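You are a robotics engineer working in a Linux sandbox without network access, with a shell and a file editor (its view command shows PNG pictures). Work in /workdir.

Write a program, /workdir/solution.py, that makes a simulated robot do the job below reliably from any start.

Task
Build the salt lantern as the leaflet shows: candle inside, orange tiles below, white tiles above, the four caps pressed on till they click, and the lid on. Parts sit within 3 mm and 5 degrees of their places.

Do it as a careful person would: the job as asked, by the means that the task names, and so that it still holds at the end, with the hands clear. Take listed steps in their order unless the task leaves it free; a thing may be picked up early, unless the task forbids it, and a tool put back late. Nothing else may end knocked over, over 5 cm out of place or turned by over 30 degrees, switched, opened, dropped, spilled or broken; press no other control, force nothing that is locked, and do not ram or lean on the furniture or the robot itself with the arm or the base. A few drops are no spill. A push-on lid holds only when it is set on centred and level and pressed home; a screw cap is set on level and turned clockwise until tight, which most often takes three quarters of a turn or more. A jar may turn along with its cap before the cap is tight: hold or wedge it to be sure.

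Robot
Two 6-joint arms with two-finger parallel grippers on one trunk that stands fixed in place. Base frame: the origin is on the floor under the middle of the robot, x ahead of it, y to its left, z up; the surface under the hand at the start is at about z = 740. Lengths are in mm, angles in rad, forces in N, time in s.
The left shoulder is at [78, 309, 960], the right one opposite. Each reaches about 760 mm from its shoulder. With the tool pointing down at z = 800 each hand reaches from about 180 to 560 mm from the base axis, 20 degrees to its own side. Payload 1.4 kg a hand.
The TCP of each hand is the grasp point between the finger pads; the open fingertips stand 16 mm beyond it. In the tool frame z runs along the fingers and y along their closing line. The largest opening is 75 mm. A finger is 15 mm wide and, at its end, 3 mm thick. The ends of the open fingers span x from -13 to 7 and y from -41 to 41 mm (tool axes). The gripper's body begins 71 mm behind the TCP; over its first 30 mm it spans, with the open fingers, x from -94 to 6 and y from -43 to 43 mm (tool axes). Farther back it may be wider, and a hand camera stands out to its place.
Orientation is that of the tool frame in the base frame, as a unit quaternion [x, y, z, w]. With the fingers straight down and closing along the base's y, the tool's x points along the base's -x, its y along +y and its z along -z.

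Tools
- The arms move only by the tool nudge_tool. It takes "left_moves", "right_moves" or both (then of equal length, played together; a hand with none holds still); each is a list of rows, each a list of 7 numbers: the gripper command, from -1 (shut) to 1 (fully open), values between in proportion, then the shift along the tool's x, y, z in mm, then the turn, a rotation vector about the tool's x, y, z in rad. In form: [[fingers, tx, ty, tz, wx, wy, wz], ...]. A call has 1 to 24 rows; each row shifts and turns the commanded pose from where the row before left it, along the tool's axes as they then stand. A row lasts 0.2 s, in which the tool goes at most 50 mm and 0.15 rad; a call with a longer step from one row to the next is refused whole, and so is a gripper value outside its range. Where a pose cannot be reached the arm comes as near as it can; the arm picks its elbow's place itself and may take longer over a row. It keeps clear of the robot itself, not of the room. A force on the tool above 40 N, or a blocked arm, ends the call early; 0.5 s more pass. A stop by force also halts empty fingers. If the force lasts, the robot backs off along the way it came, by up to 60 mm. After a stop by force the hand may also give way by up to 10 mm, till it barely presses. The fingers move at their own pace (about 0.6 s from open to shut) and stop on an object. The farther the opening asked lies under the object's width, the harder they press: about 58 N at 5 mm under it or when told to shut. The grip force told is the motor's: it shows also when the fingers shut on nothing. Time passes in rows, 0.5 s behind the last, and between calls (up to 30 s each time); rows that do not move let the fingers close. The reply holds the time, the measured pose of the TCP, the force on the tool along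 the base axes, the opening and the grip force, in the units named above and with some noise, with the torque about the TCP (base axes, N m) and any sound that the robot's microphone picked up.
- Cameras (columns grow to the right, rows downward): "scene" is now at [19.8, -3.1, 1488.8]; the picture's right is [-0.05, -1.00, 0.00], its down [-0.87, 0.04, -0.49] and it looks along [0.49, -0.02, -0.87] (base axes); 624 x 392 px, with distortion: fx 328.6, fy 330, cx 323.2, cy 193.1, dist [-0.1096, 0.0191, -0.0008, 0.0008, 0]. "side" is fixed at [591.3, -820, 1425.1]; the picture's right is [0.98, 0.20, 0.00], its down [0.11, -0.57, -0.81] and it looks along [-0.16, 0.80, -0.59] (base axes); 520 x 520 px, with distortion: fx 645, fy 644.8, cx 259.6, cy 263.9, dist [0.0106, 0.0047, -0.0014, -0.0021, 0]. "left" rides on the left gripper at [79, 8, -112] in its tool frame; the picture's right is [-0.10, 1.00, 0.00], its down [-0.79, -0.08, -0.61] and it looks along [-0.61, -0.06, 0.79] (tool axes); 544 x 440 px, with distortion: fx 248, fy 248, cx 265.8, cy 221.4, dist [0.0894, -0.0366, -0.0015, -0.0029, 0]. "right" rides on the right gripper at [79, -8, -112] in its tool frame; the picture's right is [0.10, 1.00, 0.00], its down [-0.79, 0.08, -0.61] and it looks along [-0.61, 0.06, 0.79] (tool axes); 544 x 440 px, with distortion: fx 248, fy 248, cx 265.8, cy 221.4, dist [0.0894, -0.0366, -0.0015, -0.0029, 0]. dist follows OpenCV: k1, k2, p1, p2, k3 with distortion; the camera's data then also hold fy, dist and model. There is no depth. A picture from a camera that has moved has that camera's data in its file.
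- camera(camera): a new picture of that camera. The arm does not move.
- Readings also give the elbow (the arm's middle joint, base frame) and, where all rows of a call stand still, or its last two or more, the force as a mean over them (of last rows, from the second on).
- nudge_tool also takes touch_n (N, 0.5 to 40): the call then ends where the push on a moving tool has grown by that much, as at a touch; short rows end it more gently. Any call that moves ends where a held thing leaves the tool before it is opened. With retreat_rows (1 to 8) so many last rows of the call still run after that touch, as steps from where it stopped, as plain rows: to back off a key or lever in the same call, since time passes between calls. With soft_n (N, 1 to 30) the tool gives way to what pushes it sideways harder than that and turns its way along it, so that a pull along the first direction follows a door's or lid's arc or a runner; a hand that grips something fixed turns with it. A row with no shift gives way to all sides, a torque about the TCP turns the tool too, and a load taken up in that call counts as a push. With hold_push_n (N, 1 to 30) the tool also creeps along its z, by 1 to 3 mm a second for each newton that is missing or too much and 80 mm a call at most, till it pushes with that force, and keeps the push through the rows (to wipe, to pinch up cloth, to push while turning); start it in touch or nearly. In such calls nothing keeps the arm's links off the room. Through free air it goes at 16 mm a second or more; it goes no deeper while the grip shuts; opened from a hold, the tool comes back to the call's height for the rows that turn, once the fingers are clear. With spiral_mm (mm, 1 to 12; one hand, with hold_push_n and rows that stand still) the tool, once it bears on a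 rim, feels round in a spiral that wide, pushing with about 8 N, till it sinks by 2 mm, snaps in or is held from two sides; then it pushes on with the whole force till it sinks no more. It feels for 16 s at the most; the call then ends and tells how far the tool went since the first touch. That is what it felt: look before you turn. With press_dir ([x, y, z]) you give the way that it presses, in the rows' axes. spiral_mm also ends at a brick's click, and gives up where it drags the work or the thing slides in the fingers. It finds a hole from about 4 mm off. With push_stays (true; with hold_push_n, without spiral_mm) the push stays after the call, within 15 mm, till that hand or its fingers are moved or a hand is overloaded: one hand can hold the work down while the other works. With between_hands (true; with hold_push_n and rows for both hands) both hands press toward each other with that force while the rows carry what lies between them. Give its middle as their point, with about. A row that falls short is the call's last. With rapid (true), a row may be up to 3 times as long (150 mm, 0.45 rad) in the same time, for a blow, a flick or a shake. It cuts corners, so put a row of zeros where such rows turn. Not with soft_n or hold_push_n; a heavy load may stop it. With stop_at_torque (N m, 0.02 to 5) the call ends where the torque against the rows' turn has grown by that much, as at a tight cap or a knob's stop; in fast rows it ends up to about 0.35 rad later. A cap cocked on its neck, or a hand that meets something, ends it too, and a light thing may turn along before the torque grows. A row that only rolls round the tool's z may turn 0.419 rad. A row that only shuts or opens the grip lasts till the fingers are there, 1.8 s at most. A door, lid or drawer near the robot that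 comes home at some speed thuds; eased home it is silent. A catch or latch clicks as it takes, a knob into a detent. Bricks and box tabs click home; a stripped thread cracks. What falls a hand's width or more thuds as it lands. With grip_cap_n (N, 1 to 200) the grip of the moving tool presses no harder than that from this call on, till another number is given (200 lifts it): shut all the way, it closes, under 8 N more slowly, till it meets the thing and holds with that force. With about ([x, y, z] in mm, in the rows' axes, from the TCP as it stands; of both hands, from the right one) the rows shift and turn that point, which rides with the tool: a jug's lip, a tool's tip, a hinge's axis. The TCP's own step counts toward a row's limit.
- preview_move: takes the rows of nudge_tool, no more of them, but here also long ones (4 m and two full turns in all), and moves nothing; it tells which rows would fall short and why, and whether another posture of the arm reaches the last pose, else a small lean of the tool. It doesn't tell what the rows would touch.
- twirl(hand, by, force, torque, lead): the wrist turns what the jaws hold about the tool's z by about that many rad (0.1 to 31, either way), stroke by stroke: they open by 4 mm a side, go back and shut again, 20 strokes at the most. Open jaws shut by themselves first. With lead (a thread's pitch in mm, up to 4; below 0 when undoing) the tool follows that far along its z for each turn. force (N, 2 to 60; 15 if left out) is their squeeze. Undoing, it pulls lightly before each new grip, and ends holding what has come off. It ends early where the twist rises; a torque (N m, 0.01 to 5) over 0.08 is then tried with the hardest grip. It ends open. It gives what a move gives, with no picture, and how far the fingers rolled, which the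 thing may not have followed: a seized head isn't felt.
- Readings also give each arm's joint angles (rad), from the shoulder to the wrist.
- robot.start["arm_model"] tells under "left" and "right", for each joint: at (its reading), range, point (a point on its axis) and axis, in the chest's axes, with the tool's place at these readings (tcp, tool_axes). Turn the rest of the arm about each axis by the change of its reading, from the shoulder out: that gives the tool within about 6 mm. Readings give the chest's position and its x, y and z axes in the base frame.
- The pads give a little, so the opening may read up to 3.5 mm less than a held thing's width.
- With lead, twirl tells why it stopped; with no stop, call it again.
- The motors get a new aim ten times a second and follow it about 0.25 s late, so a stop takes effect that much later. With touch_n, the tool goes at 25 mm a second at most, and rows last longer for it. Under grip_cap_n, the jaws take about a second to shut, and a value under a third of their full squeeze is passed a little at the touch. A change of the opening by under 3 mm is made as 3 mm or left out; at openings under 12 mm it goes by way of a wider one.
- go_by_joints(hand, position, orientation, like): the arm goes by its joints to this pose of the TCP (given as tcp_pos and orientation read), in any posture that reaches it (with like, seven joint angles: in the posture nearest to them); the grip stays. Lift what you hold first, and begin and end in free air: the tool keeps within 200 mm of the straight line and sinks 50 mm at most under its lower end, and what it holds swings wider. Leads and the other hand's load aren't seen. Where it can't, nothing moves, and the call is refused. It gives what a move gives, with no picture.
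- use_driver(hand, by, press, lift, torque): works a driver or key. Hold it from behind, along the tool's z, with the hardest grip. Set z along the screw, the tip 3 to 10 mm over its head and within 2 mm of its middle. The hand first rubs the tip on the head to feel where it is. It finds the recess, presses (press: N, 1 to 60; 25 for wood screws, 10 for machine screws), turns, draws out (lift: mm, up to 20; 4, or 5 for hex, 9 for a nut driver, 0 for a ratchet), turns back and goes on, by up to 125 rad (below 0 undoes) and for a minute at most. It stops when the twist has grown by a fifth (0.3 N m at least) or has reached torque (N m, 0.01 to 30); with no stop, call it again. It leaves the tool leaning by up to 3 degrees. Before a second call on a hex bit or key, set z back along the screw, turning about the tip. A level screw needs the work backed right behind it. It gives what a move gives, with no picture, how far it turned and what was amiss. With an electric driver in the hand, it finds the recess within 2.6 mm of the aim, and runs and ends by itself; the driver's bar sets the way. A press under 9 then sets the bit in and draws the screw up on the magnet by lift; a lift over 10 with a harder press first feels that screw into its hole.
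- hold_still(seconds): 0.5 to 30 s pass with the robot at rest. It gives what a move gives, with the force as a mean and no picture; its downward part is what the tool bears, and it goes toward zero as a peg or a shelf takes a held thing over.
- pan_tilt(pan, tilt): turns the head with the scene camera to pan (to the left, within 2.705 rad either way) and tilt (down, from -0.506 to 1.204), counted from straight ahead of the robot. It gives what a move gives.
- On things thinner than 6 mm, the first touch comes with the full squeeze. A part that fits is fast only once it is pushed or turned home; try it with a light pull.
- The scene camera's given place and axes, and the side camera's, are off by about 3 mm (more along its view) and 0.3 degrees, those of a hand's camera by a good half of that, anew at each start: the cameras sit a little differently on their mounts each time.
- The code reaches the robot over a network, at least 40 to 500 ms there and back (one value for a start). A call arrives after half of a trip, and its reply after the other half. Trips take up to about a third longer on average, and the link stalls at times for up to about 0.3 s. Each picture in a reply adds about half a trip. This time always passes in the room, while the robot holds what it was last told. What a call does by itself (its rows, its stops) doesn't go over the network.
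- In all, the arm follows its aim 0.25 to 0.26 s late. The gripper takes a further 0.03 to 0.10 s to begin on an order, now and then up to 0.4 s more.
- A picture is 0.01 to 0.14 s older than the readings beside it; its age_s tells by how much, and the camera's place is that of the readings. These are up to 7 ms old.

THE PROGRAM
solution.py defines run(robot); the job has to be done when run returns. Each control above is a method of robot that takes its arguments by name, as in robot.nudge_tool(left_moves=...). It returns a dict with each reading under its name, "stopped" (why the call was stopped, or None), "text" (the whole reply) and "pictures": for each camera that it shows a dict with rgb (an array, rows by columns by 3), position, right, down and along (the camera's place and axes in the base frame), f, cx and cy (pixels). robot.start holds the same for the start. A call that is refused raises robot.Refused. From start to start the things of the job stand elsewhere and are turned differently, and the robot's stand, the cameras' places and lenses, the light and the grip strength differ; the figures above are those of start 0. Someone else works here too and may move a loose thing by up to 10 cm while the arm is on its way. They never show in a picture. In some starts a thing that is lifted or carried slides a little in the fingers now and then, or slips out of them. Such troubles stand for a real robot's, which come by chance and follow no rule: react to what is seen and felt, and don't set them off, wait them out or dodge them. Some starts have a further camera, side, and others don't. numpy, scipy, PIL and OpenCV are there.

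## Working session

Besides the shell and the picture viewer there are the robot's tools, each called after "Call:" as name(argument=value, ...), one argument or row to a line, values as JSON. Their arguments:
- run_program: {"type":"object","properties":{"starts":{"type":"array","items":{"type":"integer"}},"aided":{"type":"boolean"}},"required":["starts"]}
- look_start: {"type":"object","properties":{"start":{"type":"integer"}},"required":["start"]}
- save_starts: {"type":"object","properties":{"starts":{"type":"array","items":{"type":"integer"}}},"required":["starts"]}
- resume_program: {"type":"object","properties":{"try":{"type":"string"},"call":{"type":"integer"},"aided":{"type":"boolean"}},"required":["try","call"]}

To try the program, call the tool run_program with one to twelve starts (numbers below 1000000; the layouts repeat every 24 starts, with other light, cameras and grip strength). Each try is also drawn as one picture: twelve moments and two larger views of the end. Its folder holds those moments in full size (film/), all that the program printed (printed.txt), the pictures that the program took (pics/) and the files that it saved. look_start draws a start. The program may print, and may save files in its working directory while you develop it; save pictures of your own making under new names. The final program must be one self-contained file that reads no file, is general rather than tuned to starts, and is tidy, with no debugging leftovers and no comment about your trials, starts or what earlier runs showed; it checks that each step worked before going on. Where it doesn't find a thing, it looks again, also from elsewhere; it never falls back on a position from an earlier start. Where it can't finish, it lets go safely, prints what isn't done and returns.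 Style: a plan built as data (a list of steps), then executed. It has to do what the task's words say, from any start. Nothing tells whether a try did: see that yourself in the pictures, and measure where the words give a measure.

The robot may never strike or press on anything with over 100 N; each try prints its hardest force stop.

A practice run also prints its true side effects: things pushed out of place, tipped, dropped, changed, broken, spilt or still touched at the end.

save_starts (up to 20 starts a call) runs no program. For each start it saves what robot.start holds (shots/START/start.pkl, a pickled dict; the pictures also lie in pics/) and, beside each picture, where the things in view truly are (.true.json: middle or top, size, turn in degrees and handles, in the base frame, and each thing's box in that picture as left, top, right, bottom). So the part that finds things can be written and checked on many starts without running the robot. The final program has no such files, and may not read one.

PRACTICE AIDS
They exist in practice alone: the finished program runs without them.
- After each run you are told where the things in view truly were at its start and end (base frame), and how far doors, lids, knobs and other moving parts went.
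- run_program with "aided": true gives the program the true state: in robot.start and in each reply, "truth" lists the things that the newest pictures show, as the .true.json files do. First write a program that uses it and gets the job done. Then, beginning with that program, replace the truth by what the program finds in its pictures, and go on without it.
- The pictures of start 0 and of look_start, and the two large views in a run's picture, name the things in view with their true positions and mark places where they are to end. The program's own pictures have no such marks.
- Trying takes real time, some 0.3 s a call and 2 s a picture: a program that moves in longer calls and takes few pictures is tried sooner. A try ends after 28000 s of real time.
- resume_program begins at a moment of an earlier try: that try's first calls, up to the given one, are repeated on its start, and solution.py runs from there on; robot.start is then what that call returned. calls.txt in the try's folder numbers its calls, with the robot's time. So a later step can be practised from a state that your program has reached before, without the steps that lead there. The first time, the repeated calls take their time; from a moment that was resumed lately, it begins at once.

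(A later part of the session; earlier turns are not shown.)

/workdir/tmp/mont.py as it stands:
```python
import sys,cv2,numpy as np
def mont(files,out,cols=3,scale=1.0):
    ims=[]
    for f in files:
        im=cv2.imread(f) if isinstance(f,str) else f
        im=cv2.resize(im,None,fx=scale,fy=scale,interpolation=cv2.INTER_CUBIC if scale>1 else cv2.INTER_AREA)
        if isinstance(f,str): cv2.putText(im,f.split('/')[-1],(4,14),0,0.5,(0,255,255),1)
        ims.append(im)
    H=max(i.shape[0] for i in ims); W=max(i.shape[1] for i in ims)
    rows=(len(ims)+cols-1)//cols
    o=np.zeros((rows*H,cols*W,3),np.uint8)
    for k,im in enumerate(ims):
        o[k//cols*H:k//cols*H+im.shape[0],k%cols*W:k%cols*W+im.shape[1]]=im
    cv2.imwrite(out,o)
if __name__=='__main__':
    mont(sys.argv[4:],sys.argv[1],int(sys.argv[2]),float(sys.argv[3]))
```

```bash
cd /workdir && cat src/g_plan.py src/h_hand.py src/i_run.py
```

```text
# ---------------------------------------------------------------- choosing grasps

TILTS = np.arange(-20, 66, 5) * DEG
NO_WAY = 1000.0
APPROACH = 45.0                 # a hand comes straight down from this far above


@dataclass(eq=False)
class Handling:
    """How one kind of part is held."""
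    pinches: tuple              # where the pads go, in its axes turned to the hand's heading
    pad: tuple                  # the point of the tool that comes to lie there
    floor: float                # the fingertips stay above this height
    headings: int               # it can be taken from so many evenly spread headings,
    alike: int                  # and looks the same from so many
    width: float
    opening: float
    entry: float                # how far it sinks into its seat from the first touch
    fall: float = 0.0           # how much of that it may slide by itself

    def __post_init__(self):
        tips = np.array([(x, 0, z) for z, near, far, _ in FINGER[:3] for x in (near, far)])
        self.tilts, frames, grasps = np.tile(TILTS, len(self.pinches)), [], []
        for pinch, tilt in itertools.product(self.pinches, TILTS):
            frame = shift(*pinch) @ pointing(0, tilt)
            lowest = apply(frame, tips - self.pad)[:, 2].min()
            frames.append(shift(z=max(0, self.floor - lowest)) @ frame)
            grasps.append(frames[-1] @ shift(*-np.array(self.pad)))
        headings = turn(Z, np.arange(self.headings) * 2 * np.pi / self.headings)[:, None]
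        self.frames, self.grasps = headings @ np.array(frames), headings @ np.array(grasps)


TILE = Handling(tuple((x, 0, z) for x in (-10, 0, 10) for z in (45, 38)), (0, 0, 11), 0, 2, 2, 7.4, 22, 105, 45)
HANDLING = {
    "candle": Handling(((0, 0, 30),), (0, 0, 10), 12, 24, 24, 38, 64, 7),
    "post": Handling(((0, 0, 80), (0, 0, 92), (0, 0, 104)), (-3, 0, 6), 0, 4, 1, 21.7, 42, 12),
    "orange tile": TILE,
    "white tile": replace(TILE, entry=53, fall=15),
    "frame": Handling(((0, 46.5, 5), (0, -46.5, 5)), (2, 0, 13), 1.5, 4, 4, 33, 55, 21),
    "cap": Handling(((0, 0, 3),), (4, 0, 15), 2, 24, 24, 18, 36, 10),
    "lid": Handling(((0, 0, 23),), (2, 0, 12), 9.5, 24, 4, 20, 45, 6),
}


@dataclass
class Move:
    """One part's way to one place."""
    cost: float
    source: int = 0
    target: int = 0
    side: str = None
    grasp: np.ndarray = None    # the tool's pose in the part's axes
    pinch: np.ndarray = None    # the pads' frame in the part's axes
    yaw: float = 0.0            # the part's turn on its place


def hand_gaps(side, opening, tools, obstacles):
    """Gaps between the hand and each obstacle, beyond the least that can be allowed."""
    spheres = hand_spheres(side, round(opening))
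    tips = spheres[:, 2] > -5
    return np.minimum(gaps(tools, spheres[tips], obstacles, 20) - 0.5, gaps(tools, spheres[~tips], obstacles, 24) - 4)


def falls(side, handling, tools, obstacles):
    """How far above its seat a part has to be let go, for the fingers to stay clear."""
    fall = np.zeros(len(tools))
    tight = np.full(len(tools), handling.fall > 0)
    while tight.any():
        raised = tools[tight]
        raised[:, 2, 3] += fall[tight]
        tight[tight] = hand_gaps(side, handling.opening, raised, obstacles).min(1) < 1.5
        fall[tight] += 3
        tight &= fall < handling.fall
    return fall


def rate_grasps(rig, side, handling, pose, fixed, passing, putting):
    """The cost of each grasp at a pose, and what each passing obstacle adds while it is there."""
    tools = pose @ handling.grasps
    rise = handling.entry + 25 if putting else APPROACH
    q = joint_angles(side, np.array([tools, shift(z=rise) @ tools])) - rig.world.x[rig.world.arms[side].offset]
    room = np.minimum(joint_room(q), np.nan_to_num(q[..., 2] - LOWER_LIMITS[2] - 0.2)).min(0)
    usable = room > 0.09
    cost = np.where(usable, ((0.4 - room).clip(0) / 0.15) ** 2 + ((handling.tilts - 0.5) / 0.5) ** 2, NO_WAY)
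    crowding = np.zeros(cost.shape + (len(passing),))
    if usable.any():
        tools = tools[usable]
        if putting:
            fall = falls(side, handling, tools, fixed)
            tools[:, 2, 3] += fall
            cost[usable] += (fall / 20) ** 2
        gap = np.min([hand_gaps(side, handling.opening, shift(z=up) @ tools, fixed + passing)
                      for up in (0, 22, APPROACH)], 0)
        penalty = np.where(gap > 0, ((14 - gap).clip(0) / 8) ** 2, NO_WAY)
        cost[usable] += penalty[:, :len(fixed)].sum(1)
        crowding[usable] = penalty[:, len(fixed):]
    return cost, crowding


def choose_move(rig, kind, sources, targets, obstacles):
    """The first move of the best order in which parts can go from sources to targets (poses)."""
    handling, poses = HANDLING[kind], sources + targets
    passing = [Obstacle(pose, SHAPES[kind].bulk) for pose in poses]
    rates = {(side, index): rate_grasps(rig, side, handling, pose, obstacles, passing, index >= len(sources))
             for side in SIDES for index, pose in enumerate(poses)}
    classes = handling.headings // handling.alike

    def single(source, target, present):
        moves = []
        for side in SIDES:
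            take = rates[side, source][0] + rates[side, source][1] @ present
            others = present * (np.arange(len(poses)) != source)
            put = (rates[side, target][0] + rates[side, target][1] @ others).reshape(handling.alike, classes, -1)
            total = take + np.tile(put.min(0), (handling.alike, 1))
            heading, rest = np.unravel_index(total.argmin(), total.shape)
            turns = put[:, heading % classes, rest].argmin() - heading // classes
            moves.append(Move(total.min(), source, target - len(sources), side, handling.grasps[heading, rest],
                              handling.frames[heading, rest], turns * 2 * np.pi / handling.alike))
        return min(moves, key=lambda move: move.cost)

    @functools.cache
    def best(present):
        waiting = [index for index in range(len(sources)) if present[index]]
        empty = [index for index in range(len(sources), len(poses)) if not present[index]]
        choice = NO_WAY * min(len(waiting), len(empty)), None
        for source, target in itertools.product(waiting, empty):
            move = single(source, target, np.array(present))
            if move.cost < NO_WAY:
                after = tuple(there != (index in (source, target)) for index, there in enumerate(present))
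                choice = min(choice, (move.cost + best(after)[0], move), key=lambda pair: pair[0])
        return choice

    return best((True,) * len(sources) + (False,) * len(targets))[1]


# ---------------------------------------------------------------- taking and putting

NUDGED = spread(4, 4, 0.1, 0.05, 0.05, 4)
SLIP = spread(1.2, 0.15, 2.5, 0.3, 2.5, 0.3)
# Where to peck, ahead and aside: a hand's camera is least sure along its own line of sight.
PECKS = [[(0, 0), (0, 0), (-1.3, 0), (1.3, 0)], [(0, 0), (-2.5, 0), (2.5, 0), (-1, 0.8), (-1, -0.8)],
         [(0, 0), (-4, 0), (4, 0), (1, 0.8), (1, -0.8), (-5.5, 0), (5.5, 0)]]


def sight(rig, side, thing):
    """Makes sure with a new picture that a thing is where the hand expects it."""
    view = rig.look(side, but=[thing])
    if rig.world.fit_moved(view, thing, NUDGED) is None and thing.seen > 8:
        raise Trouble(f"the {thing.kind} isn't where it was")


def pads_on(world, thing):
    """The frame of the pads in a held thing's axes."""
    return inverse(world.local(thing)) @ shift(*HANDLING[thing.kind].pad)


def check_hold(rig, thing, doubt=1.5):
    """Sees anew how a thing lies in the fingers, and where all else is."""
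    world = rig.world
    view = rig.look(thing.hand)
    if abs(world.arms[thing.hand].width - HANDLING[thing.kind].width + 1) > 3.5:
        raise Trouble(f"the {thing.kind} isn't held properly")
    pads, down = pads_on(world, thing), -world.pose(thing)[2, :3]
    slides = np.arange(0, min(45, thing.shape.high[2] - pads[2, 3] + 12), 5)
    return world.fit_moved(view, thing, SLIP, pads, [shift(*down * slide) for slide in slides], doubt)


def take(rig, move, thing):
    """Grips a thing and lifts it clear."""
    world, side, handling = rig.world, move.side, HANDLING[thing.kind]

    def grasp(up=0.0):
        return shift(z=up) @ world.pose(thing) @ move.grasp

    rig.park(other_side(side))
    rig.opening[side] = handling.opening
    rig.travel(side, grasp(APPROACH))
    sight(rig, side, thing)
    rig.glide(side, grasp(12), rest=0)
    rig.creep(side, grasp(), 3)
    sight(rig, side, thing)
    if rig.settle(side, grasp(), 1.3, handling.pad):
        sight(rig, side, thing)
    rig.grip(side, 0)
    world.take(thing, side, move.pinch, handling.headings > 4)
    check_hold(rig, thing)
    rig.creep(side, shift(z=18) @ world.tool(side), 4, calm=False)
    rig.glide(side, shift(z=APPROACH - 18) @ world.tool(side))
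    world.loosen(thing, spread(0.15, 0.1, 0.15, 0.3, 0.3, 0.3), move.pinch)
    check_hold(rig, thing)


class Fitting:
    """A held part on its way into a seat; heights are counted from that seat."""

    def __init__(self, rig, move, thing, aim):
        self.rig, self.move, self.thing, self.aim = rig, move, thing, aim
        self.side, self.handling = move.side, HANDLING[thing.kind]

    def seat(self):
        return self.aim() @ turn(Z, self.move.yaw)

    def tool_at(self, height, aside=(0, 0)):
        tool = self.seat() @ inverse(self.rig.world.local(self.thing))
        across = tool[:3, 1] * [1, 1, 0]
        return shift(*aside[0] * np.cross(across, (0, 0, 1)) + aside[1] * across + (0, 0, height)) @ tool

    def miss(self):
        return to_vector(inverse(self.seat()) @ self.rig.world.pose(self.thing))

    def height(self):
        return self.miss()[2]


    def enter(self):
        """Pecks gently at the seat's mouth till the part sinks in."""
        rig, entry = self.rig, self.handling.entry
        for pecks in PECKS:
            rig.travel(self.side, self.tool_at(entry + 25))
            check_hold(rig, self.thing)
            for aside in pecks:
                rig.creep(self.side, self.tool_at(entry + 4, aside), 4)
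                if check_hold(rig, self.thing, doubt=4):
                    break
                rig.creep(self.side, self.tool_at(entry - 4.5, aside), 8, force=(0, 0, -1.5))
                if self.height() < entry - 3.5:
                    return
            rig.creep(self.side, self.tool_at(entry + 8), 4, calm=False)
            rig.world.loosen(self.thing, SLIP / 2, pads_on(rig.world, self.thing))
        raise Trouble(f"the {self.thing.kind} didn't go in")

    def sink(self):
        """Lowers the part as far as it goes, or as the fingers can follow it."""
        rig = self.rig
        fall = falls(self.side, self.handling, self.tool_at(0)[None], rig.obstacles(self.side))[0]
        for push, tolerance in ((2, 2), (5, 2), (8, 3.5)):
            goal = fall if fall else -push
            rig.creep(self.side, self.tool_at(goal), int(abs(self.height() - goal) / 6) + 3)
            if self.height() < fall + tolerance:
                return
        raise Trouble(f"the {self.thing.kind} sticks {self.height():.0f} mm above its seat")

    def press(self):
        """Presses the part down, harder and harder, till it clicks."""
        rig, said = self.rig, ""
        for force in (6, 12, 17, 22, 27, 32):
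            said = rig.creep(self.side, self.tool_at(-1), 4, force=(0, 0, -force))
            if "click" in said:
                break
        rig.creep(self.side, self.tool_at(0), 5)
        if "click" not in said:
            raise Trouble(f"the {self.thing.kind} didn't click")

    def release(self):
        rig = self.rig
        rig.grip(self.side, self.handling.opening)
        rig.world.let_go(self.thing)
        rig.creep(self.side, shift(z=15) @ rig.world.tool(self.side), 3, calm=False)
        rig.glide(self.side, shift(z=APPROACH - 15) @ rig.world.tool(self.side))


# ---------------------------------------------------------------- the plan

@dataclass(eq=False)
class Step:
    """Parts of one kind go into their seats, which are given in the base's axes."""
    task: str
    kind: str
    seats: list
    play: np.ndarray            # how loosely a part sits there
    guides: tuple = (None, (), 0)   # the kind of part that guides it in, at which of its points, and at how many
    actions: tuple = (Fitting.enter, Fitting.sink)


def four_seats(x, y, z):
    return [turn(Z, quarter * np.pi / 2) @ shift(x, y, z) for quarter in range(4)]


GROOVES = ("post", ((8.4, 0, POST_LENGTH), (0, 8.4, POST_LENGTH)), 2)
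PINS = ("post", ((-2, -2, PIN_TOP),))
TILE_PLAY = spread(0.6, 0.6, 0.1, 0.7, 0.1, 0.6)
PLAN = [
    Step("set the candle into the base", "candle", [shift(z=RECESS_FLOOR)], spread(0.5, 0.5, 0.1, 0.1, 0.1, 1)),
    Step("stand the posts in their sockets", "post", four_seats(-SOCKET, -SOCKET, SOCKET_FLOOR),
         spread(0.45, 0.45, 0.1, 0.15, 0.15, 1.5)),
    Step("slide the orange tiles in", "orange tile", four_seats(0, SOCKET, BASE_TOP), TILE_PLAY, GROOVES),
    Step("slide the white tiles in", "white tile", four_seats(0, SOCKET, BASE_TOP + TILE_HEIGHT), TILE_PLAY, GROOVES),
    Step("lay the frame on the pins", "frame", [shift(z=FRAME_SEAT)], spread(0.8, 0.8, 0.1, 0.1, 0.1, 0.8), PINS + (4,)),
    Step("press the caps on", "cap", four_seats(PIN, PIN, FRAME_TOP), spread(0.8, 0.8, 0.2, 0.3, 0.3, 1), PINS + (1,),
         (Fitting.enter, Fitting.press)),
    Step("put the lid on", "lid", [shift(z=FRAME_TOP - PLUG_HEIGHT)], spread(0.9, 0.9, 0.1, 0.1, 0.1, 1.2),
         ("frame", ((30, 0, FRAME_HEIGHT), (-30, 0, FRAME_HEIGHT)), 2)),
]
PLAY = {step.kind: step.play for step in PLAN}


def built_in(world, kind):
    return [thing for thing in world.of_kind(kind) if thing.seat is not None]


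def empty_seats(world, step):
    return [seat for seat in step.seats
            if all(np.linalg.norm((seat - thing.seat)[:3, 3]) > 1 for thing in built_in(world, step.kind))]


def true_seat(world, step, seat):
    """Where a seat is in the room, given where the parts that guide into it really stand."""
    base, (kind, points, count) = world.pose(world.of_kind("base")[0]), step.guides
    if not kind:
        return base @ seat
    pairs = [(apply(inverse(seat) @ thing.seat, point), apply(inverse(base @ seat) @ world.pose(thing), point))
             for thing in built_in(world, kind) for point in points]
    pairs.sort(key=lambda pair: np.linalg.norm(pair[0][:2]))
    meant, found = (np.array(side)[:, :2] @ (1, 1j) for side in zip(*pairs[:count]))
    offset = (found - meant).mean()
    return base @ seat @ spot(offset.real, offset.imag, 0, np.angle(np.vdot(meant, found - found.mean())) * (count > 1))


def reseat(world):
    """Forgets where within their play the built-in parts stood, since a touch may have moved them."""
    for thing in world.things:
        if thing.seat is not None:
            world.put(thing, thing.seat, PLAY[thing.kind], world.of_kind("base")[0])


def build_in(rig, step):
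    """Takes one more part of a step to its seat."""
    world, base = rig.world, rig.world.of_kind("base")[0]
    parts = [thing for thing in world.of_kind(step.kind) if thing.seat is None]
    seats = empty_seats(world, step)
    move = choose_move(rig, step.kind, [world.pose(part) for part in parts],
                       [world.pose(base) @ seat for seat in seats], rig.standing(without=parts))
    if not move:
        raise Trouble(f"no {step.kind} is within reach")
    thing, seat = parts[move.source], seats[move.target]
    take(rig, move, thing)
    fitting = Fitting(rig, move, thing, lambda: true_seat(world, step, seat))
    for action in step.actions:
        action(fitting)
    fitting.release()
    thing.seat = seat @ turn(Z, move.yaw)
    reseat(world)
    rig.look(move.side)


def run(robot):
    rig = Rig(robot)
    survey(rig)
    for step in PLAN:
        while empty_seats(rig.world, step):
            build_in(rig, step)
```

```bash
cd /workdir && cat src/z_dev.py tmp/exp7.py tmp/go.sh tmp/lib.py tmp/ed.py
```

```text
# ================================================================ DEV ONLY
import pickle, time, os, traceback, sys
np.set_printoptions(precision=2, suppress=True, linewidth=220)
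DEV = SimpleNamespace(calls=0, n=0, log=[], truth=None, t0=time.time())


def dev_draw(w, v, label=''):
    im = np.ascontiguousarray((255 * (v.rgb[..., ::-1] / 255.) ** .75).astype(np.uint8))
    if w.things:
        s = w.samples(v, w.things)
        if len(s.owner):
            o, c = v.nearest_edges(s.pixels, s.normals, 2)
            for u, a, b, sh in zip(s.pixels, o, c, s.sharp):
                x, y = np.round(u).astype(int)
                im[y, x] = (255, 255, 0) if not sh else (0, 255, 0) if abs(a) < .8 and b > .15 else (0, 0, 255)
    cv2.putText(im, label, (4, 14), 0, 0.5, (0, 255, 255), 1)
    return im


class DevRobot:
    def __init__(s, robot):
        s.r, s.start, s.Refused = robot, robot.start, robot.Refused

    def __getattr__(s, name):
        def call(**kw):
            dev_flush()
            r = getattr(s.r, name)(**kw)
            DEV.calls += 1
            if name == 'camera': DEV.truth = r.get('truth')
            ex = [l for l in r['text'].split('\n') if not l.startswith(('left_', 'right_', 'chest', 'head', 'clock', 'taken', 'truth')) and 'joints allow' not in l]
            if ex or r['stopped']:
                print('   !!', r['stopped'], ex)
            return r
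        return call


def dev_flush():
    if getattr(DEV, 'view', None):
        (w, v, n), DEV.view = DEV.view, None
        cv2.imwrite('v%03d_%s.jpg' % (n, v.name), dev_draw(w, v, '%d call %d' % (n, DEV.calls)), [1, 92])


_picture = Rig.picture
def picture(self, name, fingers=False):
    DEV.n += 1
    dev_flush(); state = dev_dumps((self.world, self.room))
    v = _picture(self, name, fingers)
    open('w%03d_%03d_%s.pkl' % (DEV.n, DEV.calls, name), 'wb').write(state)
    DEV.view = self.world, v, DEV.n
    return v
Rig.picture = picture

_look = Rig.look
def look(self, name, but=(), fingers=False):
    w = self.world
    t0 = w.tool(name) if name in SIDES else None
    v = _look(self, name, but, fingers)
    e = w.tool(name)[:3, 3] - t0[:3, 3] if name in SIDES else ''
    print('    v%d' % DEV.n, name, 'ok' if v.placed else 'UNPLACED', e, ' '.join('%s%.2f' % (t.kind[:3], t.fit) for t in w.things if t.seen > 15 and t.fit < .6))
    return v
Rig.look = look


def dev_save(rig, name, extra=None):
    state = {k: v for k, v in rig.__dict__.items() if k != 'robot'}
    open(name, 'wb').write(dev_dumps((state, extra, DEV.calls, DEV.n)))


class DevPickler(pickle.Pickler):
    def reducer_override(self, obj):
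        if isinstance(obj, Shape):
            for k, v in SHAPES.items():
                if v is obj: return eval, ('__import__("builtins").DEVNS["SHAPES"]["%s"]' % k,)
        if isinstance(obj, type) and obj.__name__ in globals() and globals()[obj.__name__] is obj and obj.__module__ not in ('types',) and not obj.__module__.startswith(('numpy', 'scipy')):
            return eval, ('__import__("builtins").DEVNS["%s"]' % obj.__name__,)
        return NotImplemented


def dev_dumps(x):
    import io
    f = io.BytesIO(); DevPickler(f).dump(x); return f.getvalue()

import builtins
builtins.DEVNS = globals()


def fm(v):
    return '[' + ' '.join('%.1f' % a for a in np.r_[v[:3], np.array(v[3:]) / DEG]) + ']'


def dev_wrap(owner, name, after=None, before=None):
    old = getattr(owner, name) if not isinstance(owner, dict) else owner[name]
    def new(*a, **k):
        pre = before(*a, **k) if before else None
        r = old(*a, **k)
        if after: after(r, pre, *a, **k)
        return r
    owner.__setitem__(name, new) if isinstance(owner, dict) else setattr(owner, name, new)

def _fm(r, pre, w, view, thing, *a, **k):
    d = to_vector(inverse(pre) @ w.local(thing))
    tr = [t for t in (DEV.truth['things'] if isinstance(DEV.truth, dict) else DEV.truth or []) if thing.kind.split()[-1] in t['name']]
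    c = apply(w.pose(thing), thing.shape.centre); tt = ''
    if tr:
        t = min(tr, key=lambda t: np.linalg.norm(t['centre'] - c))
        if np.linalg.norm(t['centre'] - c) < 40: tt = 'TRUE %s tilt %s/%.1f' % (fm(t['centre'] - c), t['tilt'], lean_of(w.pose(thing)) / DEG)
    st = DEV.trials[0]
    if r is not False and st: tt += ' was %.1f:%.1f' % (st.ayes, st.noes)
    print('      %s%s %s fit %.2f/%d (%s) d%s' % (thing.kind, '(held)' if thing.hand else '', {None: 'LOST', False: 'steady', True: 'MOVED'}[r], thing.fit, thing.seen, DEV.votes, fm(d)), tt)
dev_wrap(World, 'fit_moved', _fm, lambda w, view, thing, *a, **k: w.local(thing))

dev_wrap(World, 'note_fit', lambda r, pre, w, t: setattr(DEV, 'votes', '%.1f:%.1f s%.1f' % (t.ayes, t.noes, t.surprise)))
def _creep(r, pre, rig, side, pose, rows, force=(0, 0, 0), calm=True):
    t = rig.world.tool(side); f = getattr(DEV, 'fitting', None)
    print('    c%d creep err' % DEV.calls, fm(t[:3, 3] - pose[:3, 3]), 'miss ' + fm(f.miss()) if f and f.thing.hand else '', 'F', fm(rig.reply[side + '_ft_force']), force if any(force) else '')
dev_wrap(Rig, 'creep', _creep)
dev_wrap(Rig, 'grip', lambda r, pre, rig, side, o, *a: print('    c%d grip %d -> %.1f, tool moved' % (DEV.calls, o, r), fm(rig.world.tool(side)[:3, 3] - pre)), lambda rig, side, *a: rig.world.tool(side)[:3, 3])
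dev_wrap(Fitting, '__init__', lambda r, pre, f, *a: setattr(DEV, 'fitting', f))
def _take(rig, move, thing):
    DEV.fitting = None
    print('== take', thing.kind, fm(rig.world.pose(thing)[:3, 3]), move.side, 'tilt %.0f yaw %.0f cost %.1f' % (np.arccos(-move.grasp[2, 2]) / DEG, move.yaw / DEG, move.cost), 'pinch', fm(move.pinch[:3, 3]), 't=%.0f' % rig.reply['clock'])
dev_wrap(globals(), 'take', None, _take)
def _save(rig, step):
    dev_flush(); dev_save(rig, 's%03d.pkl' % DEV.calls); print('## state at call', DEV.calls, step.kind)
dev_wrap(globals(), 'build_in', None, _save)


def dev_rig(robot):
    import json
    cfg = json.load(open('/workdir/tmp/dev.json'))
    DEV.cfg = cfg
    if robot.start['clock'] < 1:
        rig = Rig(DevRobot(robot)); survey(rig); return rig
    st, extra, DEV.calls, DEV.n = pickle.load(open(cfg['resume'], 'rb'))
    rig = Rig.__new__(Rig); rig.__dict__.update(st); rig.robot = DevRobot(robot)
    return rig
def run(robot):
    try:
        rig=dev_rig(robot);n=0;w=rig.world
        for step in PLAN:
            for _ in range(len(empty_seats(w,step))):
                if n>=DEV.cfg['parts']: break
                n+=1
                try: build_in(rig,step)
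                except Trouble as e:
                    print('TROUBLE',e)
                    for h in SIDES:
                        t=w.held(h)
                        if t:
                            if w.arms[h].width>3: raise
                            w.forget(t);rig.grip(h,40);rig.look(h);rig.park(h);rig.picture('scene')
        _save(rig,step)
        for h in SIDES: rig.park(h)
    except Exception: traceback.print_exc(file=sys.stdout)
    dev_flush()
#!/bin/bash
# go.sh parts [resume.pkl]
cd /workdir; echo "{\"parts\":$1,\"resume\":\"/workdir/runs/$2\"}" > tmp/dev.json; cat src/[a-z]_*.py tmp/exp7.py > solution.py; python3 -B -c "import solution"
import sys,pickle,time,json,glob
sys.path.insert(0,'/workdir/tmp')
import types
sol=types.ModuleType('sol');sys.modules['sol']=sol
exec(compile(''.join(open(f).read() for f in sorted(glob.glob('/workdir/src/[a-y]_*.py'))),'sol','exec'),sol.__dict__)
globals().update({k:v for k,v in sol.__dict__.items() if not k.startswith('__')})
from mont import mont
np.set_printoptions(precision=2,suppress=True,linewidth=190)
def rpose(r,h):
    T=shift(*r[h+'_tcp_pos']);T[:3,:3]=Rotation.from_quat(r[h+'_orientation']).as_matrix();return T
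def sense(w,r):
    for h in SIDES: w.arms[h].q=joint_angles(h,rpose(r,h));w.arms[h].width=r[h+'_gripper_width']
def newworld(S):
    w=World();sense(w,S)
    for h in SIDES: w.arms[h].given_mount=inverse(rpose(S,h))@View(h,S['pictures'][h]).given
    return w
def draw(w,v,sc=1,label=''):
    im=cv2.resize((255*(v.rgb[...,::-1]/255.)**.75).astype(np.uint8),None,fx=sc,fy=sc,interpolation=cv2.INTER_CUBIC)
    for c in cv2.findContours(cv2.resize(v.clear,None,fx=sc,fy=sc,interpolation=0),cv2.RETR_LIST,cv2.CHAIN_APPROX_NONE)[0]: cv2.polylines(im,[c],True,(255,0,255),1)
    if w.things:
        s=w.samples(v,w.things)
        if len(s.owner):
            o,c=v.nearest_edges(s.pixels,s.normals,2)
            for u,a,b,sh in zip(s.pixels,o,c,s.sharp):
                x,y=np.round((u+.5)*sc-.5).astype(int);im[y,x]=(255,255,0) if not sh else (0,255,0) if abs(a)<.8 and b>.15 else (0,0,255)
    cv2.putText(im,label,(4,14),0,0.5,(0,255,255),1)
    return im
sol.DEV=types.SimpleNamespace();import builtins;builtins.DEVNS=sol.__dict__
def loadrig(f):
    st,extra,calls,n=pickle.load(open(f,'rb'));r=Rig.__new__(Rig);r.__dict__.update(st);return r,extra
def sub(f,a,b):
    f='/workdir/src/'+f if '/' not in f else f
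    s=open(f).read(); assert s.count(a)==1,(f,a,s.count(a)); open(f,'w').write(s.replace(a,b))
```

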